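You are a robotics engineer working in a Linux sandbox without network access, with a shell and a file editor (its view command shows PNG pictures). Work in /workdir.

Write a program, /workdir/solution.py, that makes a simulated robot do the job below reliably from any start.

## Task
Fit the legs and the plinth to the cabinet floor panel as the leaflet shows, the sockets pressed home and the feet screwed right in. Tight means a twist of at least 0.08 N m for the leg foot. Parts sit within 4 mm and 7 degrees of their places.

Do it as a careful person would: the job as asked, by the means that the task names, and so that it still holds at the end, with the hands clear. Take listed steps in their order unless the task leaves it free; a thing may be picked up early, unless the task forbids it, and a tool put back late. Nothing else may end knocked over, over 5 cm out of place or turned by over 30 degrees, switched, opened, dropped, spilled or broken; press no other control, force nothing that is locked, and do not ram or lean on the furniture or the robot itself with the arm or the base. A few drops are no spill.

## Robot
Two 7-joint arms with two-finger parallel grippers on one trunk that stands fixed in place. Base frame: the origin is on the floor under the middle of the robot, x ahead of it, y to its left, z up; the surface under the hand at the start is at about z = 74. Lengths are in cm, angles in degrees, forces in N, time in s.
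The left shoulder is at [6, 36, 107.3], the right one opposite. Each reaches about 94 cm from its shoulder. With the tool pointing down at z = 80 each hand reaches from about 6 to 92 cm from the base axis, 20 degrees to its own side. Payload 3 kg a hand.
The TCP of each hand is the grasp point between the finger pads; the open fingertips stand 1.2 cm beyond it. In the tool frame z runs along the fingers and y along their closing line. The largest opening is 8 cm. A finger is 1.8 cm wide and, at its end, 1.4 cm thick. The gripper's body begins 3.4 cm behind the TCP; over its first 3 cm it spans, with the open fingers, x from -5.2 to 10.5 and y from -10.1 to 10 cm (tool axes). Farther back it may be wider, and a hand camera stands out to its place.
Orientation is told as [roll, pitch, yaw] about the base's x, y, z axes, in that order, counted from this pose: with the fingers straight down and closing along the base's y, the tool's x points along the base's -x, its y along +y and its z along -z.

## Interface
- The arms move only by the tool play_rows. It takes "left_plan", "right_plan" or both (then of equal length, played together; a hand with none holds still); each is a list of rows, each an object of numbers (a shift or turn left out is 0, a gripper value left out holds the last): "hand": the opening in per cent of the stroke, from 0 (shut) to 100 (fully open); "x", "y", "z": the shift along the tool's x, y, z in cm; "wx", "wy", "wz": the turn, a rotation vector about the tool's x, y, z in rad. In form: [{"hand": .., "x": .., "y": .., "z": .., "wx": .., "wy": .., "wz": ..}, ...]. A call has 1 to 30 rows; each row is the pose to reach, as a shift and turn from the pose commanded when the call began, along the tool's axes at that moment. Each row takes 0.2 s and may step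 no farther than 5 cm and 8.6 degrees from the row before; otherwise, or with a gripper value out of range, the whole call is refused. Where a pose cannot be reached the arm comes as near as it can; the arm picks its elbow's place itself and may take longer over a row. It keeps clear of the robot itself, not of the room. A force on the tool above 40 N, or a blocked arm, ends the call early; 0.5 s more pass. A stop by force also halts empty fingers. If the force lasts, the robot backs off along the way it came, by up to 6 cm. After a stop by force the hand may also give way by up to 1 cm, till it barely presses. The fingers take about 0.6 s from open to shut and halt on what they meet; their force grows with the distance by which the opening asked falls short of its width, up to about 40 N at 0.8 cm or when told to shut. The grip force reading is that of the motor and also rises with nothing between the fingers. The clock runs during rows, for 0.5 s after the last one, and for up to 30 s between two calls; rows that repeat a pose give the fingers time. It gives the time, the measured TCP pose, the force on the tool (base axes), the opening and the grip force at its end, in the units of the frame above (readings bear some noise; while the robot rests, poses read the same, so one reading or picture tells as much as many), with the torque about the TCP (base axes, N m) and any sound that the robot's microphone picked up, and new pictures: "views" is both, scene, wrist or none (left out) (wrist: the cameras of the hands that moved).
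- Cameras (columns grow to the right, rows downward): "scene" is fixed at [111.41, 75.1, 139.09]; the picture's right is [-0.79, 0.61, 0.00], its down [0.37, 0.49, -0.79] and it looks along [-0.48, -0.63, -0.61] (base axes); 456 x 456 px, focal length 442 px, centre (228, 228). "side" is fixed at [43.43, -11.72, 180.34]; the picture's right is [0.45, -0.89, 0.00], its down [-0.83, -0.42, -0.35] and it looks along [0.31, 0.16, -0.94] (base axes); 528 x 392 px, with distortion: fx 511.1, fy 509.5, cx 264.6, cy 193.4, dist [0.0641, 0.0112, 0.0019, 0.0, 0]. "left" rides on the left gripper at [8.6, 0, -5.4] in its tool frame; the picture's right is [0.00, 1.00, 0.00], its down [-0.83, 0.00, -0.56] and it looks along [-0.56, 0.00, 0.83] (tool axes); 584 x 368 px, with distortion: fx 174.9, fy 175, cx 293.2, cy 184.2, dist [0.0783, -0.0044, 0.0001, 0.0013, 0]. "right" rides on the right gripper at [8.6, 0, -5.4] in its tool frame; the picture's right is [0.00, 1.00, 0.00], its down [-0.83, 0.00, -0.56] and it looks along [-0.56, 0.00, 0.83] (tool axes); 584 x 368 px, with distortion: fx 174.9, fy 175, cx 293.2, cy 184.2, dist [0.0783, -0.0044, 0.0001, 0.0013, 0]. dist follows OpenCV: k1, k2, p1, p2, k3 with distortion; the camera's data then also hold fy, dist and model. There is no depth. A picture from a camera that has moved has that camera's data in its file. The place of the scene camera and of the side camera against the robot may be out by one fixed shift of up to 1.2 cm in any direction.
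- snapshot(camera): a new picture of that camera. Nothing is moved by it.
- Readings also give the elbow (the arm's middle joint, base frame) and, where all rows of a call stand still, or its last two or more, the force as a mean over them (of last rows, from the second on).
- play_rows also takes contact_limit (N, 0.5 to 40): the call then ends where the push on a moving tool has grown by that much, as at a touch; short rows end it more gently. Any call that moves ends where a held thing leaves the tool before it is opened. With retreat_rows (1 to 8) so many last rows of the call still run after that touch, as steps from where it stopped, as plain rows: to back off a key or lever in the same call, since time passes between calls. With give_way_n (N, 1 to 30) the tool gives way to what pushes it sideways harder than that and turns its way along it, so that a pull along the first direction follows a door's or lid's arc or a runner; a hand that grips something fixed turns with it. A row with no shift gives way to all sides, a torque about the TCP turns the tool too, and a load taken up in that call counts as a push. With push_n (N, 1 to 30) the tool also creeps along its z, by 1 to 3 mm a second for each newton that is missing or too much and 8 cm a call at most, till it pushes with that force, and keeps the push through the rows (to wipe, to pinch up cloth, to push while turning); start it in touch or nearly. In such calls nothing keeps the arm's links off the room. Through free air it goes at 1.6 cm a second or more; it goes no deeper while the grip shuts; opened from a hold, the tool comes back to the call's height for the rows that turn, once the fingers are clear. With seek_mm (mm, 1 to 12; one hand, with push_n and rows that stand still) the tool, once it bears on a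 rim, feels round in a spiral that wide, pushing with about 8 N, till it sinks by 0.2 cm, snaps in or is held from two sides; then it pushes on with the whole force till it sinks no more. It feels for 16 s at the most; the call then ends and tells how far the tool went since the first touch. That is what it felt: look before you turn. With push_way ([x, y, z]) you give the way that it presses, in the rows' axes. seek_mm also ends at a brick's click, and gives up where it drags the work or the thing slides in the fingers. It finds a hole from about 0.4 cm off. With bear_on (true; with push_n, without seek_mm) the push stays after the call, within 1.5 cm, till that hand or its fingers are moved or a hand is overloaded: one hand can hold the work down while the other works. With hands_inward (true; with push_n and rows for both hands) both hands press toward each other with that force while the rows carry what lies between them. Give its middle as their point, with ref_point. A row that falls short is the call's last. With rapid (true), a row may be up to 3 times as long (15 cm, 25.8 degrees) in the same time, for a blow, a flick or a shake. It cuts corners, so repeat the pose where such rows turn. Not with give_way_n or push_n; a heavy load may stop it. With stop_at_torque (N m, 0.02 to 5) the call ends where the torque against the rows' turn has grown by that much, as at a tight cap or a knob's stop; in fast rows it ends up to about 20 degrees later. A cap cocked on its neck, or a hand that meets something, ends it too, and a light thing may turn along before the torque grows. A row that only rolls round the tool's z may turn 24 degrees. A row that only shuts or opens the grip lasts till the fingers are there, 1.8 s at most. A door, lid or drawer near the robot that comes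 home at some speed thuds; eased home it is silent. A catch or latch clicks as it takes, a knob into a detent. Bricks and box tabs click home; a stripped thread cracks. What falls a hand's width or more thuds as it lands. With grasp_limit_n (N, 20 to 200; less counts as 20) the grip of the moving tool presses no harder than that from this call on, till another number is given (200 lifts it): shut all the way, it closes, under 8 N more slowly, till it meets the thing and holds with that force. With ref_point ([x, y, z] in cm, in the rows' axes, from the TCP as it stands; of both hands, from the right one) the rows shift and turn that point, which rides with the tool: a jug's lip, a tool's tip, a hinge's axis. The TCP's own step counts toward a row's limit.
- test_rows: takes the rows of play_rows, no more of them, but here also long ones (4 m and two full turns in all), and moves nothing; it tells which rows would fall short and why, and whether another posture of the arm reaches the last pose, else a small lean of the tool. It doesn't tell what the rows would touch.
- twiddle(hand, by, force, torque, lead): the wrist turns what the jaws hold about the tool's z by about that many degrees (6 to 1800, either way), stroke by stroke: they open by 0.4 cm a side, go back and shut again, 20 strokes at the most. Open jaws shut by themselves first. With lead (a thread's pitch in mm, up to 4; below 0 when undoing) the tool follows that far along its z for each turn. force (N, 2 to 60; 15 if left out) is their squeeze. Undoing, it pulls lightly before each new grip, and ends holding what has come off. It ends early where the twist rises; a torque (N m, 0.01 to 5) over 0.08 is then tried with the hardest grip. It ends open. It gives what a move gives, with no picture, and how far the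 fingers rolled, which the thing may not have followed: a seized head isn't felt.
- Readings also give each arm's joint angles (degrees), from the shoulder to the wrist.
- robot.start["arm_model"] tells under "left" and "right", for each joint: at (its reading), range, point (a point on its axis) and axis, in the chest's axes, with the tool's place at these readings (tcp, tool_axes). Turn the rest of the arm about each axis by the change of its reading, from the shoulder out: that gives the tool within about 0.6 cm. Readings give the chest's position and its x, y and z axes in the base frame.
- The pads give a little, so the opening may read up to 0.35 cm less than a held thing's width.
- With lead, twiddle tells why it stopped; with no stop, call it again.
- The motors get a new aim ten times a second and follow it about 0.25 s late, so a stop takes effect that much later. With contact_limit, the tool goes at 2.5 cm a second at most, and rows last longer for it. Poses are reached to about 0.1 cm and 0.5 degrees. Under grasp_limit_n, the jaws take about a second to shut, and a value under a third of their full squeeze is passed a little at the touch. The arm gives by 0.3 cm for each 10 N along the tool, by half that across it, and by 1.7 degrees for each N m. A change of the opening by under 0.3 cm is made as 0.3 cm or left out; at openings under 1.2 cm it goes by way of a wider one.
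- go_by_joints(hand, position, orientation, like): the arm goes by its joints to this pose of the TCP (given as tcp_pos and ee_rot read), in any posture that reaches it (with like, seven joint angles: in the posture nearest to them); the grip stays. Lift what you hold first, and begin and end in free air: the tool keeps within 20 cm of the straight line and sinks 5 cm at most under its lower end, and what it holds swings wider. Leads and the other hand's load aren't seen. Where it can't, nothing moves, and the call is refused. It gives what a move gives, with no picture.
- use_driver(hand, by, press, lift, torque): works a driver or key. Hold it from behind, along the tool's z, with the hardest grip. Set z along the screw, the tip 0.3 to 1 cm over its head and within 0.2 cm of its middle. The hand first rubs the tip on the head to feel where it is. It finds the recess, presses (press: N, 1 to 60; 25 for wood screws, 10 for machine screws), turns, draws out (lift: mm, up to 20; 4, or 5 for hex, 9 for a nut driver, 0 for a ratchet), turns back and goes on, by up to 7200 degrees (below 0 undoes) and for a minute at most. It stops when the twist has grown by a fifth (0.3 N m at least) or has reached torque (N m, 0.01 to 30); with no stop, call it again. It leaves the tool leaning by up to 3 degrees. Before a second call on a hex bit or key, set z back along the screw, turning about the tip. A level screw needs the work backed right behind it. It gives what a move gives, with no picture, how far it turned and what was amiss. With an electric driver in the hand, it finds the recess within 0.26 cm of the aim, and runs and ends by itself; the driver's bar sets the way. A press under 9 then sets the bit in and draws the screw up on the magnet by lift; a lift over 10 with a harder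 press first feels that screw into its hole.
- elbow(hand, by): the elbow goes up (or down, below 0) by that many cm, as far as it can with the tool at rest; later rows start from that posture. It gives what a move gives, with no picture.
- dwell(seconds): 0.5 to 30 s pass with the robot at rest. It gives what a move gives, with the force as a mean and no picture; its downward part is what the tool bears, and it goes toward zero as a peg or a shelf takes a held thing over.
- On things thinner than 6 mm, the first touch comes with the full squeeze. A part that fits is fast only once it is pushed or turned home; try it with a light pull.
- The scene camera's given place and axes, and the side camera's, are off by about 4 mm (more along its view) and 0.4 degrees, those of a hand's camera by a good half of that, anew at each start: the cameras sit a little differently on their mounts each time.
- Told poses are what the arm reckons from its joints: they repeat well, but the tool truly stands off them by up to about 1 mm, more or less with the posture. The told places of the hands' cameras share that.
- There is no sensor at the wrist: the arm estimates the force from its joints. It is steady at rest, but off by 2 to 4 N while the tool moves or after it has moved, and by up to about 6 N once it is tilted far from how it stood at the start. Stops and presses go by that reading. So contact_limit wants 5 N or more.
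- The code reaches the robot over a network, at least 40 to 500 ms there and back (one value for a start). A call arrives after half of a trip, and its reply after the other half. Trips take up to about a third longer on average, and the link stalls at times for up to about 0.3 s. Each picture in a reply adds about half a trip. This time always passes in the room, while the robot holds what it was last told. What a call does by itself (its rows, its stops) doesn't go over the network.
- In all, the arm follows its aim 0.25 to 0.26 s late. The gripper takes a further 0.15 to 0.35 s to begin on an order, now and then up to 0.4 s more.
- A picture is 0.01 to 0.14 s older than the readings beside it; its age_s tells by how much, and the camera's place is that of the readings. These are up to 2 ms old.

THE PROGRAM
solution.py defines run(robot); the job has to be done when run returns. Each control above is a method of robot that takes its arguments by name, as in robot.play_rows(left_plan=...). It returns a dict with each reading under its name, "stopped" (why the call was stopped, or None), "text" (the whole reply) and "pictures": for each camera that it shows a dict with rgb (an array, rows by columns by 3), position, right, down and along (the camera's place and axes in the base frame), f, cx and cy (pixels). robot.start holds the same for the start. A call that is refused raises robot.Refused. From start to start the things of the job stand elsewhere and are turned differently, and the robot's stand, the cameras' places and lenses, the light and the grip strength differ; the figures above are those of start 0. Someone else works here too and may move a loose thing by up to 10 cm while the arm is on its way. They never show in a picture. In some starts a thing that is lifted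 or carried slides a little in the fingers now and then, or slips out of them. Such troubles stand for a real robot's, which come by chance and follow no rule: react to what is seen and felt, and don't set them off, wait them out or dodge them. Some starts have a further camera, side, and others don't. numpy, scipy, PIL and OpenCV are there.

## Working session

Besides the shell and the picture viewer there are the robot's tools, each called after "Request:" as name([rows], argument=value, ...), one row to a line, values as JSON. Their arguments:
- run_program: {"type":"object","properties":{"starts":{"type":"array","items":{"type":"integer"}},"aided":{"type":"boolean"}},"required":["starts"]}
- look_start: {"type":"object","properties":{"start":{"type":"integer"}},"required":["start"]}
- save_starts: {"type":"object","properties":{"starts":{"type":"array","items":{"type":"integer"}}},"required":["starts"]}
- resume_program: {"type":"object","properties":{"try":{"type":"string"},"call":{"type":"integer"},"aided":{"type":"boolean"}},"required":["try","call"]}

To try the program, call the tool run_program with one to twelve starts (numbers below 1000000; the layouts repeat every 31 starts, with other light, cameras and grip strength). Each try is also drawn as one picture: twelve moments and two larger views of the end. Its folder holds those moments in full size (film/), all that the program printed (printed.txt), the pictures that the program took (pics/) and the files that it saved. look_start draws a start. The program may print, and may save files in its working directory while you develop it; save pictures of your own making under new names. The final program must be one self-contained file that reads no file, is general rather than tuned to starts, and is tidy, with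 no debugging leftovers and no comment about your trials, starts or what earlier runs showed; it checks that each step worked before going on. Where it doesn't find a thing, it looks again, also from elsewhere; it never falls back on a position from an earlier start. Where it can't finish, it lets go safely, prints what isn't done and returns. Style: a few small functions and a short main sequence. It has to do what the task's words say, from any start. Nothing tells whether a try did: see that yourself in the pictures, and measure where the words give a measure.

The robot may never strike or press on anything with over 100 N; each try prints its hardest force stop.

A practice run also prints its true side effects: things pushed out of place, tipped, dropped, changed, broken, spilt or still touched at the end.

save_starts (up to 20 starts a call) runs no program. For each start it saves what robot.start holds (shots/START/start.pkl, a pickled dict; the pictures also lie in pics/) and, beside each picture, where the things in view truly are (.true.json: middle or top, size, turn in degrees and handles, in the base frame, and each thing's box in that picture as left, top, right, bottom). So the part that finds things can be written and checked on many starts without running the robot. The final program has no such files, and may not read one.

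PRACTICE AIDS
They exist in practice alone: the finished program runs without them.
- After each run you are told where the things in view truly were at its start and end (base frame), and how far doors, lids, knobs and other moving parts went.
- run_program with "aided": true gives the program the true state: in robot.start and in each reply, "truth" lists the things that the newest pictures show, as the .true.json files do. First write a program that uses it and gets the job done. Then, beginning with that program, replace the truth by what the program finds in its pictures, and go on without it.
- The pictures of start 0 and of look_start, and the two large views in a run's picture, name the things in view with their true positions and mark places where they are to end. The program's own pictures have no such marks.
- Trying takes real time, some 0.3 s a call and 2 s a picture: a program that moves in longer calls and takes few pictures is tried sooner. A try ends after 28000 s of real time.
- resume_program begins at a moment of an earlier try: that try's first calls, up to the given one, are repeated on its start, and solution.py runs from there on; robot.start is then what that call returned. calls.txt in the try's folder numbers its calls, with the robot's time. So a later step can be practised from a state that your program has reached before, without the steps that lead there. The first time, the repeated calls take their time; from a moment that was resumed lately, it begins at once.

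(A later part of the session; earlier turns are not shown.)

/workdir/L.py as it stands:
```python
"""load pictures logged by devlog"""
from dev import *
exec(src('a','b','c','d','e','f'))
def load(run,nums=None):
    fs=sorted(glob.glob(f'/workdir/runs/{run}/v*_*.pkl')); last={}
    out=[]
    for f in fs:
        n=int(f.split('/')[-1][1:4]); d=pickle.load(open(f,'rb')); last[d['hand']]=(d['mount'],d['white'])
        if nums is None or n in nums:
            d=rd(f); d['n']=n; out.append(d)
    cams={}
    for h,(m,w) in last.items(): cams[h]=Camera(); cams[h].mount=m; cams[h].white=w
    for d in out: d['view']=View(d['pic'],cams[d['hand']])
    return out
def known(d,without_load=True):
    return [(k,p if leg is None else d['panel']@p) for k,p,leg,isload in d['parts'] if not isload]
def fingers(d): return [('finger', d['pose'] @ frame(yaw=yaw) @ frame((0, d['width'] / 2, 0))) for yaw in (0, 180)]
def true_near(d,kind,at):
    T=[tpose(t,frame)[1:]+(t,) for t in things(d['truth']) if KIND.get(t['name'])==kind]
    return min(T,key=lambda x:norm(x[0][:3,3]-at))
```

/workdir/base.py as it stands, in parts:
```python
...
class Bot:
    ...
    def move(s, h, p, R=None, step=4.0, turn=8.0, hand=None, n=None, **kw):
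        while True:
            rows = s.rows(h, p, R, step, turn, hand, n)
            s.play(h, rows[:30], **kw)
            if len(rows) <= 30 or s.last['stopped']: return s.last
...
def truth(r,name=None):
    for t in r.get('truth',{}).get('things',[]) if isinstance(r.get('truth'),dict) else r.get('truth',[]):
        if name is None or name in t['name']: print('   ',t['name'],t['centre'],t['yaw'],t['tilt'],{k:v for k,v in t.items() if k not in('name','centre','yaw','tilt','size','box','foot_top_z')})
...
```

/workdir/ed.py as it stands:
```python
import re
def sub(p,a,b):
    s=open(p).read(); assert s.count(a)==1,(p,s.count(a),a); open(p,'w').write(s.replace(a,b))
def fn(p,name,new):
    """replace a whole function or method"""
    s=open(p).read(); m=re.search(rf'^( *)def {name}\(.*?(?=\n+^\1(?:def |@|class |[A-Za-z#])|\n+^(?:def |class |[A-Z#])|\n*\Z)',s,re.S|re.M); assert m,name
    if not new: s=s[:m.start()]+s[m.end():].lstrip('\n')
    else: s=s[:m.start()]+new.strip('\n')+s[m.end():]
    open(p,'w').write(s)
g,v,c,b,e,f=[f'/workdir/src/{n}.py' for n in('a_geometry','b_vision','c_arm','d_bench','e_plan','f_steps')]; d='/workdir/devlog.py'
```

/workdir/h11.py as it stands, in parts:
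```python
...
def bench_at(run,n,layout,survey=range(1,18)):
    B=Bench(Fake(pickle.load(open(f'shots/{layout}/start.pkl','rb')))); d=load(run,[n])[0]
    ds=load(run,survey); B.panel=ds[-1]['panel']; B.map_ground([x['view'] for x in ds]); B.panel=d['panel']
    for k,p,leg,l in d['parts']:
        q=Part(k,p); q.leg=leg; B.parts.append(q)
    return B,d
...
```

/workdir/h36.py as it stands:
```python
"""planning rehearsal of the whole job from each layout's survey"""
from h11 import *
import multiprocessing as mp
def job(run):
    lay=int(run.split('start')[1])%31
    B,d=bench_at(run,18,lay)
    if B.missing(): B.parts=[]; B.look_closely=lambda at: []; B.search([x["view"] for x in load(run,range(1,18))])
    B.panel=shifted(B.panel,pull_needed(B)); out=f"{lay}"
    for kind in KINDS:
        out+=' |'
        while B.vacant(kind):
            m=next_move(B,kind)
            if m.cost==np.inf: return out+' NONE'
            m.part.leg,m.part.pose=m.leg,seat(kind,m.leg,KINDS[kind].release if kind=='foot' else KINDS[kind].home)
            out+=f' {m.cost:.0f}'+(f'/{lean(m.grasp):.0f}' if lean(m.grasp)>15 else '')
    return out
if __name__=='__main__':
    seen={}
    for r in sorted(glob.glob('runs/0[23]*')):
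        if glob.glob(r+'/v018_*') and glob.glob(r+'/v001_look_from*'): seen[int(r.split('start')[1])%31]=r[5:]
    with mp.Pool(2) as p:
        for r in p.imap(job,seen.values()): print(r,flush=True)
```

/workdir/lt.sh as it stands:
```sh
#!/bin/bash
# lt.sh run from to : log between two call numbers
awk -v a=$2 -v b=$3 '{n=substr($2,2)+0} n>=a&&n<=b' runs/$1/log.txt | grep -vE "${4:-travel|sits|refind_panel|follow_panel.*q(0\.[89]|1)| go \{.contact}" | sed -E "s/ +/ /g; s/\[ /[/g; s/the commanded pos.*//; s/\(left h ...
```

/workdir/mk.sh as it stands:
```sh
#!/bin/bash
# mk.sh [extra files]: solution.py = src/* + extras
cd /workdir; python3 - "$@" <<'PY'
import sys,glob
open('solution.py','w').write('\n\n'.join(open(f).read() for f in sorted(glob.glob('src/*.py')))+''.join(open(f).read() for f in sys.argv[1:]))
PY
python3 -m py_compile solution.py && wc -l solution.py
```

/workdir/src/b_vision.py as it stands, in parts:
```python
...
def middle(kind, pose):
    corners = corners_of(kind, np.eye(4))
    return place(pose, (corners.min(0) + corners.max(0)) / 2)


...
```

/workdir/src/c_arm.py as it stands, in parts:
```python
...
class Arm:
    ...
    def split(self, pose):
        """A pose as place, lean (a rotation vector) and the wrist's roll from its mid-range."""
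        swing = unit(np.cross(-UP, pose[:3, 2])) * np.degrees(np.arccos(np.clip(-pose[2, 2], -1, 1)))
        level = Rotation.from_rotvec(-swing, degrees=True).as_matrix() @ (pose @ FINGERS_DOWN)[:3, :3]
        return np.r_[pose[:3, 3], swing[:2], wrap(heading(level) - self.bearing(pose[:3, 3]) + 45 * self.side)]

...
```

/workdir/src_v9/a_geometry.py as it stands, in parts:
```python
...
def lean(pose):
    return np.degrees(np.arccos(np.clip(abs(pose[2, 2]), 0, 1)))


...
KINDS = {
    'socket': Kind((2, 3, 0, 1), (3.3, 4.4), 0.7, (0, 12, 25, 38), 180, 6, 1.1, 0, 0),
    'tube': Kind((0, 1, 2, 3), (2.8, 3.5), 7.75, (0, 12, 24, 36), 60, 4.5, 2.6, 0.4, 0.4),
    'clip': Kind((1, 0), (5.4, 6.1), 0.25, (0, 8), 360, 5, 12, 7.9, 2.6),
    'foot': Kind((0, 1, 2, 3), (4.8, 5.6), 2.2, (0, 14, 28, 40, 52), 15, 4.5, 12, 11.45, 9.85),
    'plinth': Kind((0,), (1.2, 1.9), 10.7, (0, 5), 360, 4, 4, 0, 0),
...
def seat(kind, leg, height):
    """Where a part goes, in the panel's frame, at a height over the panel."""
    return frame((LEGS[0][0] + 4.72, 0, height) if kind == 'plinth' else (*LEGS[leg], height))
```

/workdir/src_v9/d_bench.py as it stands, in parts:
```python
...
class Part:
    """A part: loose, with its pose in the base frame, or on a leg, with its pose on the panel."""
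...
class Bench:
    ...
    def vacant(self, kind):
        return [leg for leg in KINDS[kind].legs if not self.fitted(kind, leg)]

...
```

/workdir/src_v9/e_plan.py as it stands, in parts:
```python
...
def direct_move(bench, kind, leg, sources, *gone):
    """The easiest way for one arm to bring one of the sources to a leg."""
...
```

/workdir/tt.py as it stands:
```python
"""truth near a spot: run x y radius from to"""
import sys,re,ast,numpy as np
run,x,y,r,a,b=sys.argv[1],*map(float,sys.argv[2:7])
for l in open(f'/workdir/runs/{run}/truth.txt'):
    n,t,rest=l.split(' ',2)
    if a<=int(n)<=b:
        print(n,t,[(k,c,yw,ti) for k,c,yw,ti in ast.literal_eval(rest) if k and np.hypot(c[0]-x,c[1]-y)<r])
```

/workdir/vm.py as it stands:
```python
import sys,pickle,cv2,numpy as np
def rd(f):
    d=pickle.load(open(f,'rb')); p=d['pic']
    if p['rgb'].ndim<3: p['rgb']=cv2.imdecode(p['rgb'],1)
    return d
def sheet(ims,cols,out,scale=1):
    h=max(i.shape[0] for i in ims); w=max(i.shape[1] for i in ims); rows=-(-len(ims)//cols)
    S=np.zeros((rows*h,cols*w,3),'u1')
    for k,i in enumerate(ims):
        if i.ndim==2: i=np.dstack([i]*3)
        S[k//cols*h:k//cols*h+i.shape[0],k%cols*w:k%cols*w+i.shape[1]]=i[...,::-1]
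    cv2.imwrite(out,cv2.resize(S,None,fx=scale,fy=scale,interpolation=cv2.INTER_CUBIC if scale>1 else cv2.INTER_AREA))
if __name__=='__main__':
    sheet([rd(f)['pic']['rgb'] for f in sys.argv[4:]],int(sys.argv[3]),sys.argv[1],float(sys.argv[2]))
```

```bash
cd /workdir; export OMP_NUM_THREADS=1; cat > e_.py <<'E'
from ed import *
fn(e,'next_move','''
def next_move(bench, kind):
    """The next move toward filling a leg. A tube may first go onto a later leg, for the other arm to take.

    A foot may not: once it stands in a tube, it can catch in the thread and lift the tube with it.
    """
    leg, *stops = bench.vacant(kind)
    loose = bench.loose(kind)
    if kind != 'tube':
        return direct_move(bench, kind, leg, loose)
    waiting = [part for part in bench.parts if part.kind == kind and part.leg is not None and part.leg > leg]
    best = direct_move(bench, kind, leg, loose + waiting)
    for stop in stops if best.cost > 2.5 else ():
        first = direct_move(bench, kind, stop, loose)
        stand_in = Part(kind, seat(kind, stop, KINDS[kind].release), stop)
        cost = first.cost + direct_move(bench, kind, leg, [stand_in]).cost + 2
        best = min(best, first._replace(cost=cost), key=lambda move: move.cost)
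    return best
''')
E
python3 e_.py; rm e_.py
sed -i "s#glob.glob('runs/0\[23\]\*')#glob.glob('runs/0[234]*')#" h36.py; time python3 h36.py
cat > h74.py <<'E'
from h11 import *
B,d=bench_at('043_start500',82,4)
for p in B.loose('foot'):
    m=direct_move(B,'foot',0,[p]); print(middle('foot',p.pose),m.cost,m.arm and m.arm.name,m.arm and lean(m.grasp))
E
python3 h74.py
```

```text
10 | 0 0 2 3 | 2 0 0 0 1 | 1 2 | 0 0 1 4/28 | 1
12 | 0 0 2 3 | 2 0 0 0 1 | 1 2 | 0 0 0 5/28 | 0
13 | 0 0 2 3 | 2 0 1 1 1 | 1 2 | 0 1 1 0 | 1
14 | 0 0 2 3 | 2 0 1 1 1 | 1 2 | 0 0 0 1 | 0
16 | 0 0 2 3 | 2 0 1 1 1 | 1 2 | 0 1 0 4/28 | 1
17 | 0 0 2 3 | 2 0 0 1 1 | 1 3 | 1 0 0 1 | 0
19 | 0 0 2 3 | 2 0 0 1 1 | 1 2 | 0 0 0 4/28 | 1
2 | 0 0 2 2 | 2 0 1 1 1 | 1 2 | 1 1 0 4/28 | 0
3 | 0 0 2 3 | 2 0 1 0 0 | 1 2 | 0 1 0 1 | 1
5 | 0 0 2 3 | 2 0 1 1 2 | 1 2 | 0 1 1 0 | 0
7 | 0 0 2 3 | 2 0 0 0 0 | 1 2 | 0 0 0 4/28 | 0
9 | 0 0 2 3 | 2 0 0 1 1 | 1 2 | 0 0 0 1 | 1
0 | 0 0 2 3 | 2 0 1 1 1 | 1 3 | 1 1 0 4/28 | 0
1 | 0 0 2 3 | 3 0 1 2 3/24 | 1 2 | 0 1 0 4/28 | 1
4 | 0 0 2 3 | 2 0 0 0 1 | 1 3 | 4/28 0 1 5/28 | 1
11 | 0 0 2 3 | 2 0 0 1 1 | 1 3 | 1 0 0 1 | 1
15 | 0 0 2 3 | 2 0 0 0 1 | 1 3 | 0 0 0 1 | 1
6 | 0 0 2 3 | 2 0 1 0 1 | 1 3 | 0 1 1 1 | 1
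8 | 0 0 2 3 | 2 0 1 1 1 | 1 2 | 1 0 0 4/28 | 0
18 | 0 0 2 3 | 2 0 0 0 1 | 1 3 | 0 0 0 1 | 0
20 | 0 0 2 3 | 2 0 1 1 1 | 1 3 | 0 1 0 1 | 0
21 | 0 0 2 3 | 2 0 0 0 0 | 1 2 | 0 0 0 0 | 1
22 | 0 0 2 2 | 2 0 1 0 1 | 1 2 | 1 1 0 0 | 0
23 | 0 0 2 3 | 2 0 0 0 1 | 1 3 | 0 0 0 4/28 | 1
24 | 0 0 2 3 | 2 0 1 1 1 | 1 2 | 0 1 1 1 | 0
25 | 0 0 2 2 | 3 0 2 3/24 3/24 | 1 2 | 0 1 1 0 | 0
26 | 0 0 2 3 | 2 0 3 0 3/24 3/24 | 1 2 | 0 0 1 0 | 0
27 | 0 0 2 3 | 2 0 1 1 1 | 1 3 | 1 0 0 0 | 0
28 | 0 0 2 3 | 2 0 0 0 1 | 1 3 | 0 0 0 4/28 | 1
29 | 0 0 2 3 | 2 0 1 1 2 | 1 2 | 0 1 1 1 | 1
30 | 0 0 2 3 | 2 0 0 0 1 | 0 3 | 0 0 0 1 | 0
[ 64.54 -25.5   76.13] 3.9239578938899933 right 28.000000000000025
[ 73.49 -15.51  76.13] 3.9214736200485785 right 28.000000000000025
[ 56.31 -11.73  75.88] 5.057782384928639 left 28.000000000000007
[ 72.93 -34.4   75.75] 4.184586856513502 right 27.999999999999996
real	1m50.291s
user	3m25.366s
sys	0m2.961s
```

```bash
cd /workdir; ./mk.sh devlog.py; df -h /workdir | tail -1
```

```text
1767 solution.py
/dev/vda        252G   12G   70G  15% /
```

Request:
run_program(starts=[500,503,506,507,508,509], aided=true)

```text
start 500: the program ran to its end; ended at 1372 s after 485 calls; force stops 0; side effects: none; picture: runs/044_start500/film.png
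truly, at the start (base frame, cm): cabinet floor panel middle [71.7, 7.1, 74.9], turned -89.0 degrees; leg tube middle [83.0, -11.5, 80.2], turned -90.0 degrees; leg tube middle [83.0, -17.5, 80.2], turned -90.0 degrees; leg tube middle [83.0, -23.5, 80.2], turned -90.0 degrees; leg tube middle [83.0, -29.5, 80.2], turned -90.0 degrees; plinth clip middle [79.6, 39.4, 77.1], turned -83.0 degrees; plinth clip middle [80.7, 30.4, 77.1], turned -83.0 degrees; plinth middle [71.5, 45.6, 83.6], turned 7.0 degrees; leg socket middle [62.9, 37.4, 77.1], turned -83.0 degrees; leg foot middle [56.3, -11.8, 75.8], turned -126.0 degrees; leg socket middle [63.9, 28.5, 77.1], turned -83.0 degrees; leg foot middle [64.5, -25.5, 76.1], turned -90.0 degrees; leg socket middle [70.8, 38.3, 77.1], turned -83.0 degrees; leg foot middle [73.5, -15.5, 76.1], turned -90.0 degrees; leg socket middle [71.9, 29.4, 77.1], turned -83.0 degrees; leg foot middle [72.9, -34.5, 75.8], turned -170.0 degrees
truly, at the end (base frame, cm): cabinet floor panel middle [66.9, 7.5, 74.9], turned -88.0 degrees; leg tube middle [57.5, -1.6, 82.0], turned -90.0 degrees; leg tube middle [57.0, 16.0, 82.0], turned -90.0 degrees; leg tube middle [74.1, 16.5, 82.0], turned -88.0 degrees; leg tube middle [74.7, -1.1, 82.0], turned -89.0 degrees; plinth clip middle [74.9, 16.5, 79.1], turned -88.0 degrees; plinth clip middle [75.5, -1.1, 79.1], turned -88.0 degrees; plinth middle [78.7, 7.8, 83.1], turned -88.0 degrees; leg socket middle [74.2, 16.5, 76.5], turned -88.0 degrees; leg foot middle [57.5, -1.6, 87.4], turned -127.0 degrees; leg socket middle [57.5, -1.6, 76.6], turned -88.0 degrees; leg foot middle [74.7, -1.1, 87.4], turned -75.0 degrees; leg socket middle [74.7, -1.1, 76.5], turned 92.0 degrees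; leg foot middle [74.1, 16.5, 87.4], turned -73.0 degrees; leg socket middle [57.0, 16.0, 76.6], turned -88.0 degrees; leg foot middle [57.0, 16.0, 87.4], turned 160.0 degrees
The legs and the plinth are fitted.

start 503: the program ran to its end; ended at 1290 s after 463 calls; force stops 0; side effects: none; picture: runs/044_start503/film.png
truly, at the start (base frame, cm): cabinet floor panel middle [72.0, 8.6, 74.9], turned -91.0 degrees; leg tube middle [81.3, -10.2, 80.2], turned -81.0 degrees; leg tube middle [82.2, -16.1, 80.2], turned -81.0 degrees; leg tube middle [83.2, -22.0, 80.2], turned -81.0 degrees; leg tube middle [84.2, -28.0, 80.2], turned -81.0 degrees; plinth clip middle [82.4, 39.8, 77.1], turned -96.0 degrees; plinth clip middle [81.5, 30.8, 77.1], turned -96.0 degrees; plinth middle [75.8, 47.6, 83.6], turned -6.0 degrees; leg socket middle [65.6, 41.5, 77.1], turned -96.0 degrees; leg foot middle [63.6, -17.1, 76.1], turned -81.0 degrees; leg socket middle [64.7, 32.5, 77.1], turned -96.0 degrees; leg foot middle [65.3, -27.0, 76.1], turned -81.0 degrees; leg socket middle [73.6, 40.7, 77.1], turned -96.0 degrees; leg foot middle [72.5, -15.7, 76.1], turned -81.0 degrees; leg socket middle [72.7, 31.7, 77.1], turned -96.0 degrees; leg foot middle [72.9, -35.6, 75.8], turned -2.0 degrees
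truly, at the end (base frame, cm): cabinet floor panel middle [67.2, 9.2, 74.9], turned -91.0 degrees; leg tube middle [57.3, 0.5, 82.0], turned -33.0 degrees; leg tube middle [74.9, 17.8, 82.0], turned -93.0 degrees; leg tube middle [74.6, 0.2, 82.0], turned -33.0 degrees; leg tube middle [57.7, 18.2, 82.0], turned -33.0 degrees; plinth clip middle [75.7, 17.8, 79.1], turned -90.0 degrees; plinth clip middle [75.4, 0.2, 79.1], turned -90.0 degrees; plinth middle [79.1, 8.9, 83.0], turned -91.0 degrees; leg socket middle [74.9, 17.8, 76.5], turned -91.0 degrees; leg foot middle [74.9, 17.8, 87.4], turned -54.0 degrees; leg socket middle [57.4, 0.5, 76.6], turned -91.0 degrees; leg foot middle [57.7, 18.2, 87.4], turned -57.0 degrees; leg socket middle [74.6, 0.2, 76.5], turned 89.0 degrees; leg foot middle [74.6, 0.2, 87.4], turned -83.0 degrees; leg socket middle [57.7, 18.2, 76.6], turned -91.0 degrees; leg foot middle [57.3, 0.5, 87.4], turned 67.0 degrees
The legs and the plinth are fitted.

start 506: the program ran to its end; ended at 1286 s after 468 calls; force stops 0; side effects: none; picture: runs/044_start506/film.png
truly, at the start (base frame, cm): cabinet floor panel middle [72.6, 9.5, 74.9], turned -92.0 degrees; leg tube middle [81.4, -10.3, 80.2], turned -86.0 degrees; leg tube middle [81.9, -16.3, 80.2], turned -86.0 degrees; leg tube middle [82.3, -22.2, 80.2], turned -86.0 degrees; leg tube middle [82.7, -28.2, 80.2], turned -86.0 degrees; plinth clip middle [80.7, 39.7, 77.1], turned -89.0 degrees; plinth clip middle [80.8, 30.7, 77.1], turned -89.0 degrees; plinth middle [73.2, 46.8, 83.6], turned 1.0 degrees; leg socket middle [63.8, 39.6, 77.1], turned -89.0 degrees; leg foot middle [63.3, -15.6, 76.1], turned -86.0 degrees; leg socket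 middle [63.9, 30.6, 77.1], turned -89.0 degrees; leg foot middle [64.1, -34.6, 75.8], turned -9.0 degrees; leg socket middle [71.8, 39.7, 77.1], turned -89.0 degrees; leg foot middle [72.2, -14.9, 76.1], turned -86.0 degrees; leg socket middle [71.9, 30.7, 77.1], turned -89.0 degrees; leg foot middle [73.4, -34.7, 75.8], turned -12.0 degrees
truly, at the end (base frame, cm): cabinet floor panel middle [66.3, 10.3, 74.9], turned -106.0 degrees; leg tube middle [54.5, 4.6, 82.0], turned -48.0 degrees; leg tube middle [76.0, 16.6, 82.0], turned -107.0 degrees; leg tube middle [59.5, 21.5, 82.0], turned -48.0 degrees; leg tube middle [71.0, -0.3, 82.0], turned -46.0 degrees; plinth clip middle [76.7, 16.3, 79.1], turned -106.0 degrees; plinth clip middle [71.7, -0.5, 79.1], turned -107.0 degrees; plinth middle [77.5, 7.0, 83.1], turned -106.0 degrees; leg socket middle [76.0, 16.6, 76.6], turned -106.0 degrees; leg foot middle [75.9, 16.6, 87.4], turned -71.0 degrees; leg socket middle [54.5, 4.6, 76.6], turned -106.0 degrees; leg foot middle [59.5, 21.5, 87.4], turned 94.0 degrees; leg socket middle [71.0, -0.3, 76.6], turned 74.0 degrees; leg foot middle [70.9, -0.3, 87.4], turned -89.0 degrees; leg socket middle [59.5, 21.5, 76.6], turned -106.0 degrees; leg foot middle [54.5, 4.5, 87.4], turned -103.0 degrees
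The legs and the plinth are fitted.

start 507: the program ran to its end; ended at 1267 s after 490 calls; force stops 0; side effects: none; picture: runs/044_start507/film.png
truly, at the start (base frame, cm): cabinet floor panel middle [73.4, 7.1, 74.9], turned -89.0 degrees; leg tube middle [84.7, -12.8, 80.2], turned -90.0 degrees; leg tube middle [84.7, -18.8, 80.2], turned -90.0 degrees; leg tube middle [84.6, -24.8, 80.2], turned -90.0 degrees; leg tube middle [84.6, -30.8, 80.2], turned -90.0 degrees; plinth clip middle [81.3, 38.8, 77.1], turned -90.0 degrees; plinth clip middle [81.2, 29.8, 77.1], turned -90.0 degrees; plinth middle [73.9, 46.0, 83.6], turned 0.0 degrees; leg socket middle [64.4, 38.9, 77.1], turned -90.0 degrees; leg foot middle [66.2, -16.6, 76.1], turned -90.0 degrees; leg socket middle [64.4, 29.9, 77.1], turned -90.0 degrees; leg foot middle [74.3, -34.6, 75.8], turned 35.0 degrees; leg socket middle [72.4, 38.9, 77.1], turned -90.0 degrees; leg foot middle [75.2, -16.7, 76.1], turned -90.0 degrees; leg socket middle [72.4, 29.9, 77.1], turned -90.0 degrees; leg foot middle [75.1, -26.7, 76.1], turned -90.0 degrees
truly, at the end (base frame, cm): cabinet floor panel middle [67.3, 7.9, 74.9], turned -89.0 degrees; leg tube middle [57.4, 16.4, 82.0], turned -91.0 degrees; leg tube middle [57.8, -1.2, 82.0], turned -91.0 degrees; leg tube middle [75.0, -0.8, 82.0], turned -149.0 degrees; leg tube middle [74.6, 16.8, 82.0], turned -89.0 degrees; plinth clip middle [75.4, 16.8, 79.1], turned -90.0 degrees; plinth clip middle [75.8, -0.8, 79.1], turned -89.0 degrees; plinth middle [79.1, 8.1, 83.0], turned -89.0 degrees; leg socket middle [74.6, 16.8, 76.5], turned -89.0 degrees; leg foot middle [74.6, 16.8, 87.4], turned -60.0 degrees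; leg socket middle [57.8, -1.2, 76.6], turned -89.0 degrees; leg foot middle [57.8, -1.2, 87.4], turned -39.0 degrees; leg socket middle [75.0, -0.8, 76.6], turned 91.0 degrees; leg foot middle [75.0, -0.8, 87.4], turned -74.0 degrees; leg socket middle [57.4, 16.4, 76.6], turned -89.0 degrees; leg foot middle [57.4, 16.4, 87.4], turned -91.0 degrees
The legs and the plinth are fitted.

start 508: the program ran to its end; ended at 1261 s after 480 calls; force stops 0; side effects: none; picture: runs/044_start508/film.png
truly, at the start (base frame, cm): cabinet floor panel middle [71.2, 7.4, 74.9], turned -94.0 degrees; leg tube middle [82.4, -11.9, 80.2], turned -90.0 degrees; leg tube middle [82.4, -17.9, 80.2], turned -90.0 degrees; leg tube middle [82.4, -23.9, 80.2], turned -90.0 degrees; leg tube middle [82.4, -29.9, 80.2], turned -90.0 degrees; plinth clip middle [76.4, 38.0, 77.1], turned -92.0 degrees; plinth clip middle [76.1, 29.0, 77.1], turned -92.0 degrees; plinth middle [69.3, 45.3, 83.6], turned -2.0 degrees; leg socket middle [59.5, 38.5, 77.1], turned -92.0 degrees; leg foot middle [63.9, -15.9, 76.1], turned -90.0 degrees; leg socket middle [59.3, 29.5, 77.1], turned -92.0 degrees; leg foot middle [64.6, -35.2, 75.8], turned -85.0 degrees; leg socket middle [67.5, 38.3, 77.1], turned -92.0 degrees; leg foot middle [72.9, -15.9, 76.1], turned -90.0 degrees; leg socket middle [67.3, 29.3, 77.1], turned -92.0 degrees; leg foot middle [72.9, -25.9, 76.1], turned -90.0 degrees
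truly, at the end (base frame, cm): cabinet floor panel middle [67.2, 8.4, 74.9], turned -97.0 degrees; leg tube middle [56.5, 0.8, 82.0], turned -99.0 degrees; leg tube middle [75.7, 16.2, 82.0], turned -97.0 degrees; leg tube middle [58.6, 18.3, 82.0], turned -39.0 degrees; leg tube middle [73.6, -1.2, 82.0], turned -97.0 degrees; plinth clip middle [76.5, 16.1, 79.1], turned -99.0 degrees; plinth clip middle [74.4, -1.4, 79.1], turned -98.0 degrees; plinth middle [78.9, 6.9, 83.1], turned -97.0 degrees; leg socket middle [75.7, 16.2, 76.5], turned -97.0 degrees; leg foot middle [75.7, 16.2, 87.4], turned -68.0 degrees; leg socket middle [56.5, 0.8, 76.6], turned -97.0 degrees; leg foot middle [56.5, 0.8, 87.4], turned -123.0 degrees; leg socket middle [73.6, -1.3, 76.6], turned 83.0 degrees; leg foot middle [73.6, -1.2, 87.4], turned -80.0 degrees; leg socket middle [58.6, 18.3, 76.5], turned -97.0 degrees; leg foot middle [58.6, 18.3, 87.4], turned -70.0 degrees
The legs and the plinth are fitted.

start 509: the program ran to its end; ended at 1174 s after 467 calls; force stops 0; side effects: none; picture: runs/044_start509/film.png
truly, at the start (base frame, cm): cabinet floor panel middle [74.0, 14.0, 74.9], turned -96.0 degrees; leg tube middle [82.3, -5.1, 80.2], turned -89.0 degrees; leg tube middle [82.4, -11.1, 80.2], turned -89.0 degrees; leg tube middle [82.6, -17.1, 80.2], turned -89.0 degrees; leg tube middle [82.7, -23.1, 80.2], turned -89.0 degrees; plinth clip middle [81.2, 46.6, 77.1], turned -100.0 degrees; plinth clip middle [79.7, 37.7, 77.1], turned -99.0 degrees; plinth middle [75.1, 54.8, 83.6], turned -10.0 degrees; leg socket middle [64.5, 49.4, 77.1], turned -100.0 degrees; leg foot middle [63.9, -9.5, 76.1], turned -89.0 degrees;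 leg socket middle [63.0, 40.5, 77.1], turned -100.0 degrees; leg foot middle [71.9, -34.2, 75.7], turned -91.0 degrees; leg socket middle [72.4, 48.0, 77.1], turned -100.0 degrees; leg foot middle [72.9, -9.3, 76.1], turned -89.0 degrees; leg socket middle [70.9, 39.2, 77.1], turned -100.0 degrees; leg foot middle [73.1, -19.3, 76.1], turned -89.0 degrees
truly, at the end (base frame, cm): cabinet floor panel middle [69.2, 14.8, 74.9], turned -98.0 degrees; leg tube middle [58.4, 7.4, 82.0], turned -40.0 degrees; leg tube middle [60.8, 24.8, 82.0], turned -100.0 degrees; leg tube middle [77.9, 22.4, 82.0], turned -100.0 degrees; leg tube middle [75.4, 5.0, 82.0], turned -40.0 degrees; plinth clip middle [78.7, 22.3, 79.1], turned -100.0 degrees; plinth clip middle [76.2, 4.9, 79.1], turned -98.0 degrees; plinth middle [80.9, 13.1, 83.0], turned -98.0 degrees; leg socket middle [77.9, 22.4, 76.5], turned -98.0 degrees; leg foot middle [77.9, 22.4, 87.4], turned -82.0 degrees; leg socket middle [58.4, 7.4, 76.6], turned -98.0 degrees; leg foot middle [60.8, 24.8, 87.4], turned -42.0 degrees; leg socket middle [75.4, 5.0, 76.6], turned 82.0 degrees; leg foot middle [58.4, 7.4, 87.4], turned -82.0 degrees; leg socket middle [60.8, 24.8, 76.6], turned -98.0 degrees; leg foot middle [75.4, 5.0, 87.4], turned -80.0 degrees
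The legs and the plinth are fitted.
```

```bash
cd /workdir; cat runs/042_start503/printed.txt | cut -c1-200; python3 - <<'E'
import ast
p=None
for l in open('/workdir/runs/044_start506/truth.txt'):
    n,t,r=l.split(' ',2)
    for k,c,y,ti in ast.literal_eval(r):
        if k=='panel' and (p is None or abs(y-p[1])>1 or abs(c[0]-p[0][0])+abs(c[1]-p[0][1])>.7): print(n,t,c,y); p=(c,y)
E
diff <(cut -d' ' -f4- runs/042_start503/calls.txt) <(cut -d' ' -f4- runs/044_start503/calls.txt) | head -5; cat lu.sh; for r in runs/044*; do grep -E "check_load.*q0\.[0-5]|sits.*q0\.[0-5]|follow_panel.*q0\.[0-6]|clip_turn|plinth_offset|feel_way" $r/log.txt | cut -c1-110 | sed "s/^/${r:14} /"; done
```

```text
Trouble: a clip is not where it was.
The legs and the plinth are fitted.
1 3.4 [72.6, 9.5, 74.9] -92.0
75 152.3 [68.1, 9.9, 74.9] -91.0
407 834.7 [66.7, 10.7, 74.9] -99.0
416 963.7 [67.0, 11.0, 74.9] -102.0
427 1098.0 [66.3, 10.4, 74.9] -106.0
66a67
> play_rows
103a105
> play_rows
179d180
#!/bin/bash
# lu.sh run : troubles and recovery only
grep -E "drop|UPSET|turning_move|CRASH|search|put_back|slide_panel" runs/$1/log.txt | python3 -c "
import sys,re
last=[]; known=set()
for l in sys.stdin:
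    l=l.rstrip(); l=re.sub(r' +',' ',l).replace('[ ','[').replace(' ]',']'); l=re.sub(r' <-.*','',l); l=re.sub(r'^\d+s ','',l)
    if ' search ' in l:
        items=re.findall(r'\w+\[[^]]*\](?:L\d+)?',l); key=lambda s:(s.split('[')[0],)+tuple(round(float(x)) for x in re.findall(r'-?\d+\.\d*',s)[:2])
        first=not known; new=[i for i in items if not any(k[0]==key(i)[0] and abs(k[1]-key(i)[1])<=1 and abs(k[2]-key(i)[2])<=1 for k in known)]; known={key(i) for i in items}
        if first: continue
        l=re.match(r'.*missing \d+',l).group(0).replace('missing ','m')+' '+' '.join(new)
    l=l.replace('np.float64','').replace('did not get there: stopped in','').replace('was found that a hand can bring to its place','').replace('turning_move','TM').replace('UPSET','!').replace('lay badly','TURNED')
    if 'has slipped out' in l and last and 'drop' in last[-1] or 'TURNED' in l: continue
    k=re.sub(r'#\d+|v\d+|\.\d','',l)
    if k not in last[-2:]: print(l[:140])
    last.append(k)"
500 634s #327 clip_turn v77 leg 1 3.4 err[-0.04  0.05  0.  ] yaw-0.7 lean0.0/0
500 660s #339 clip_turn v81 leg 0 2.0 err[-0.04 -0.06  0.  ] yaw0.8 lean0.0/0
500 792s #413 sits v97 foot 3 q0.48 err[-0.07  0.06  0.  ] yaw0.0 lean0.0/0
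500 1364s #483 plinth_offset v114 -0.06 true -0.11 by legs(6) -0.05 clips [0.0, 0.0]
503 575s #313 clip_turn v77 leg 1 1.4 err[ 0.    0.04 -0.  ] yaw-0.2 lean0.0/0
503 596s #322 clip_turn v81 leg 0 0.9 err[ 0.08 -0.09 -0.  ] yaw1.3 lean0.0/0
503 617s #332 check_load v84 foot q0.50 w5.21 err[-0.1  -0.12 -0.04] yaw-0.0 lean0.1/0
503 1283s #461 plinth_offset v112 -0.02 true -0.09 by legs(6) -0.02 clips [1.0, 1.0]
506 560s #319 clip_turn v77 leg 1 1.3 err[-0.03  0.05  0.01] yaw0.7 lean0.0/0
506 581s #328 clip_turn v81 leg 0 1.3 err[-0.05  0.1   0.01] yaw-0.4 lean0.0/0
506 601s #338 check_load v84 foot q0.45 w5.25 err[-0.11 -0.03 -0.02] yaw0.0 lean0.2/0
506 703s #399 sits v97 foot 3 q0.56 err[-0.16 -0.14  0.01] yaw0.0 lean0.0/0
506 1279s #466 plinth_offset v112 0.03 true -0.09 by legs(6) 0.01 clips [0.0, -1.0]
507 540s #324 clip_turn v77 leg 1 -0.3 err[-0.08 -0.06 -0.01] yaw-0.5 lean0.0/0
507 564s #336 clip_turn v81 leg 0 0.6 err[ 0.08 -0.07 -0.01] yaw-0.5 lean0.0/0
507 666s #399 check_load v96 foot q0.46 w5.29 err[ 0.05 -0.04 -0.08] yaw0.0 lean0.1/6
507 689s #404 feel_way h11.34
507 1240s #474 plinth_offset v112 -0.19 true -0.21 by legs(6) -0.18 clips [-1.0, -1.0]
507 1261s #488 plinth_offset v116 -0.00 true -0.01 by legs(6) 0.02 clips [-1.0, 0.0]
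508 538s #312 clip_turn v77 leg 1 -0.5 err[ 0.03 -0.03  0.  ] yaw0.2 lean0.0/0
508 564s #324 clip_turn v81 leg 0 0.4 err[-0.04 -0.08  0.  ] yaw0.0 lean0.0/0
508 1232s #464 plinth_offset v112 -0.23 true -0.26 by legs(6) -0.26 clips [-3.0, -3.0]
508 1254s #478 plinth_offset v116 -0.07 true -0.06 by legs(6) -0.06 clips [-2.0, -1.0]
509 510s #316 clip_turn v77 leg 1 0.1 err[ 0.05 -0.02  0.  ] yaw-0.2 lean0.0/0
509 529s #325 clip_turn v81 leg 0 -3.0 err[ 0.14 -0.04  0.  ] yaw-0.2 lean0.0/0
509 578s #355 check_load v88 foot q0.59 w5.21 err[-0.04 -0.1  -0.  ] yaw-0.0 lean0.1/1
509 1167s #465 plinth_offset v112 -0.00 true -0.06 by legs(6) -0.00 clips [-2.0, 0.0]
```

```bash
cd /workdir; ./lt.sh 044_start506 400 450 'travel' 330 | head -50; python3 tt.py 044_start506 75.5 18 3 403 409 | cut -c1-250
```

```text
#403 follow_panel v98 q0.90 err[-0.04 0.16 0.01] yaw0.3 lean0.0/0
#403 sight v98 moved 0.05 err[0.01 0.09 -0.02] yaw0.0 lean0.0/0
#406 go {'by': 900, 'force': 15, 'lead': 4, 'torque': 0.2} [75.26, 18.7, 89.31] F [-0.5, 0.0, -0.1] w 6.78 {'fingers rolled': 900.0, 'strokes': 7}
#407 go {'by': 900, 'force': 15, 'lead': 4, 'torque': 0.2} [75.36, 18.71, 88.81] F [-0.2, -0.4, -1.5] w 6.72 the twist at the wrist rose to the torque {'fingers rolled': 556.0, 'strokes': 6}
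#408 grip {} [75.36, 18.71, 88.81] F [-0.2, -0.5, -1.5] w 8.0 
#410 follow_panel v99 q0.94 err[-0.06 0.09 0.01] yaw-0.4 lean0.0/0
#410 sits v99 foot 0 q0.80 err[-0.03 0.05 0.01] yaw-0.0 lean0.0/0
#410 inspect True foot 0 tube[75.5 18.2 82. ]y-99t0 clip[76.4 18.1 79.1]y-95t0 socket[75.5 18.2 76.6]y-99t0 foot[75.5 18.2 87.4]y-64t0
#412 follow_panel v100 q0.89 err[-0.01 0.15 0.01] yaw-0.4 lean0.0/0
#412 sight v100 moved 0.03 err[-0.03 0.06 -0. ] yaw0.0 lean0.0/0
#415 go {'by': 900, 'force': 15, 'lead': 4, 'torque': 0.2} [72.63, 0.86, 89.33] F [-0.4, -0.5, -0.1] w 6.75 {'fingers rolled': 900.0, 'strokes': 7}
#416 go {'by': 900, 'force': 15, 'lead': 4, 'torque': 0.2} [72.66, 0.85, 88.81] F [-2.2, 0.2, -0.1] w 6.67 the twist at the wrist rose to the torque {'fingers rolled': 534.0, 'strokes': 6}
#417 grip {} [72.66, 0.85, 88.81] F [-2.2, 0.2, -0.2] w 7.98 
#419 follow_panel v101 q0.90 err[-0.06 0.08 0.01] yaw0.3 lean0.0/0
#419 sits v101 foot 1 q0.80 err[-0.09 0.15 0.01] yaw-0.0 lean0.0/0
#419 inspect True foot 1 tube[72.6 0.8 82. ]y-44t0 clip[73.4 0.7 79.1]y-101t0 socket[72.6 0.8 76.6]y78t0 foot[72.6 0.8 87.4]y-87t0
#423 follow_panel v102 q0.94 err[-0.12 -0.05 0.01] yaw-0.1 lean0.0/0
#423 sight v102 moved 0.04 err[-0.14 -0.02 -0.02] yaw-0.0 lean0.0/0
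#426 go {'by': 900, 'force': 15, 'lead': 4, 'torque': 0.2} [59.36, 21.53, 89.17] F [0.8, 1.4, -0.1] w 6.76 {'fingers rolled': 900.0, 'strokes': 7}
#427 go {'by': 900, 'force': 15, 'lead': 4, 'torque': 0.2} [59.47, 21.55, 88.65] F [0.8, 1.0, -0.4] w 6.71 the twist at the wrist rose to the torque {'fingers rolled': 546.0, 'strokes': 6}
#428 grip {} [59.46, 21.55, 88.65] F [0.7, 1.0, -0.4] w 8.0 
#430 follow_panel v103 q0.84 err[-0.17 0.02 0.01] yaw0.2 lean0.0/0
#430 sits v103 foot 2 q0.68 err[-0.21 -0.08 0.01] yaw-0.0 lean0.0/0
#430 inspect True foot 2 tube[59.3 21.6 82. ]y-48t0 foot[59.4 21.6 87.4]y95t0 socket[59.3 21.5 76.6]y-106t0
#435 follow_panel v104 q0.97 err[-0.04 0.11 0.01] yaw0.2 lean0.0/0
#435 sight v104 moved 0.02 err[-0.06 0.2 -0.01] yaw-0.0 lean0.0/0
#438 go {'by': 900, 'force': 15, 'lead': 4, 'torque': 0.2} [54.37, 4.64, 89.22] F [-0.5, 0.7, -0.4] w 6.79 {'fingers rolled': 900.0, 'strokes': 6}
#439 go {'by': 900, 'force': 15, 'lead': 4, 'torque': 0.2} [54.46, 4.58, 88.62] F [-0.4, -0.2, -0.3] w 6.73 the twist at the wrist rose to the torque {'fingers rolled': 544.0, 'strokes': 6}
#440 grip {} [54.46, 4.58, 88.62] F [-0.4, -0.4, -0.2] w 8.0 
#442 follow_panel v105 q0.92 err[-0.01 0.06 0.01] yaw-0.5 lean0.0/0
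#442 sits v105 foot 3 q0.80 err[-0.01 0.17 0.01] yaw0.0 lean0.0/0
#442 inspect True foot 3 tube[54.5 4.6 82. ]y-48t0 socket[54.5 4.6 76.6]y-107t0 foot[54.5 4.5 87.4]y-103t0
#442 next_move plinth [73.21 47.31 76.4 ] -> leg 0 left tilt 0 cost 0.3
#444 sight v106 moved 0.03 err[-0.02 0.07 0.05] yaw-0.7 lean0.0/0
#446 sight v107 moved 0.01 err[-0.01 0.08 0.05] yaw-0.7 lean0.0/0
#449 grip {} [73.21, 47.37, 88.36] F [1.2, 0.3, 0.6] w 1.6 
403 713.5 [('tube', [75.3, 18.8, 82.0], -91.0, 0), ('clip', [76.2, 18.8, 79.1], -89.0, 0), ('socket', [75.3, 18.8, 76.6], -91.0, 0), ('foot', [75.3, 18.8, 89.0], -55.0, 0)]
404 714.9 [('tube', [75.3, 18.8, 82.0], -91.0, 0), ('clip', [76.2, 18.8, 79.1], -89.0, 0), ('socket', [75.3, 18.8, 76.6], -91.0, 0), ('foot', [75.3, 18.8, 89.0], -55.0, 0)]
405 717.7 [('tube', [75.3, 18.8, 82.0], -91.0, 0), ('clip', [76.2, 18.8, 79.1], -89.0, 0), ('socket', [75.3, 18.8, 76.6], -91.0, 0), ('foot', [75.3, 18.8, 89.0], -55.0, 0)]
406 782.7 [('tube', [75.3, 18.8, 82.0], -93.0, 0), ('clip', [76.2, 18.8, 79.1], -89.0, 0), ('socket', [75.3, 18.8, 76.6], -91.0, 0), ('foot', [75.3, 18.8, 88.0], 127.0, 0)]
407 834.7 [('tube', [75.5, 18.2, 82.0], -99.0, 0), ('clip', [76.4, 18.1, 79.1], -95.0, 0), ('socket', [75.5, 18.2, 76.6], -99.0, 0), ('foot', [75.5, 18.2, 87.4], -64.0, 0)]
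408 836.0 [('tube', [75.5, 18.2, 82.0], -99.0, 0), ('clip', [76.4, 18.1, 79.1], -95.0, 0), ('socket', [75.5, 18.2, 76.6], -99.0, 0), ('foot', [75.5, 18.2, 87.4], -64.0, 0)]
409 837.7 [('tube', [75.5, 18.2, 82.0], -99.0, 0), ('clip', [76.4, 18.1, 79.1], -95.0, 0), ('socket', [75.5, 18.2, 76.6], -99.0, 0), ('foot', [75.5, 18.2, 87.4], -64.0, 0)]
```

```bash
cd /workdir; awk '{print $1,$2,$4}' runs/042_start503/calls.txt | awk '$3=="snapshot"{printf "%s(%ds) ",$1,$2}' | fold -w 200 | sed -n 3,8p
```

```text
 188(348s) 196(361s) 200(371s) 202(376s) 204(378s) 210(389s) 212(391s) 225(412s) 227(416s) 229(420s) 231(422s) 237(433s) 239(435s) 247(449s) 249(452s) 251(456s) 253(458s) 259(468s) 261(470s) 273(489s)
 278(499s) 280(501s) 286(514s) 288(517s) 290(521s) 293(530s) 295(533s) 297(536s) 299(539s) 301(543s) 306(555s) 308(558s) 310(561s) 312(565s) 318(588s) 320(592s) 322(596s) 324(599s) 326(608s) 328(611s)
 334(622s) 341(633s) 344(640s) 346(643s) 352(654s) 362(669s) 364(671s) 366(675s) 368(679s) 370(683s) 373(692s) 375(696s) 377(700s) 379(703s) 387(724s) 389(728s) 391(732s) 393(736s) 395(742s) 397(745s)
 403(757s) 411(767s) 415(778s) 417(781s) 423(791s) 430(801s) 433(807s) 435(809s) 441(821s) 448(830s) 451(837s) 453(840s) 459(852s) 466(862s) 470(874s) 477(995s) 481(1005s) 488(1126s) 490(1128s) 497(12
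49s) 502(1260s) 509(1380s) 511(1384s) 513(1388s) 520(1401s) 522(1403s) 531(1418s) 533(1422s) 535(1423s) 
```

```bash
cd /workdir; python3 - <<'E'
from vm import sheet
import cv2,glob
fs=[glob.glob(f'runs/042_start503/pics/{n}_*.png')[0] for n in (273,278,280,286,288,290)]
print(fs)
sheet([cv2.imread(f)[...,::-1] for f in fs],2,'o.png',1.1)
E
sed -n 262,296p runs/042_start503/calls.txt | tr '\n' ';'
```

```text
262 472.5 s play_rows;263 474.4 s play_rows;264 476.2 s play_rows;265 477.5 s play_rows;266 479.5 s play_rows;267 480.4 s play_rows;268 482.0 s play_rows;269 484.8 s play_rows;270 485.7 s play_rows;271 487.1 s play_rows;272 488.8 s play_rows;273 489.1 s snapshot;274 492.8 s play_rows;275 493.8 s go_by_joints;276 497.9 s play_rows;277 499.1 s play_rows;278 499.3 s snapshot;279 501.7 s play_rows;280 501.9 s snapshot;281 503.4 s play_rows;282 505.1 s play_rows;283 509.1 s play_rows;284 510.0 s go_by_joints;285 513.8 s play_rows;286 514.0 s snapshot;287 517.1 s play_rows;288 517.3 s snapshot;289 521.2 s play_rows;290 521.4 s snapshot;291 526.5 s play_rows;292 530.0 s play_rows;293 530.3 s snapshot;294 532.9 s play_rows;295 533.2 s snapshot;296 536.1 s play_rows;Traceback (most recent call last):
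  File "<stdin>", line 3, in <module>
IndexError: list index out of range
```

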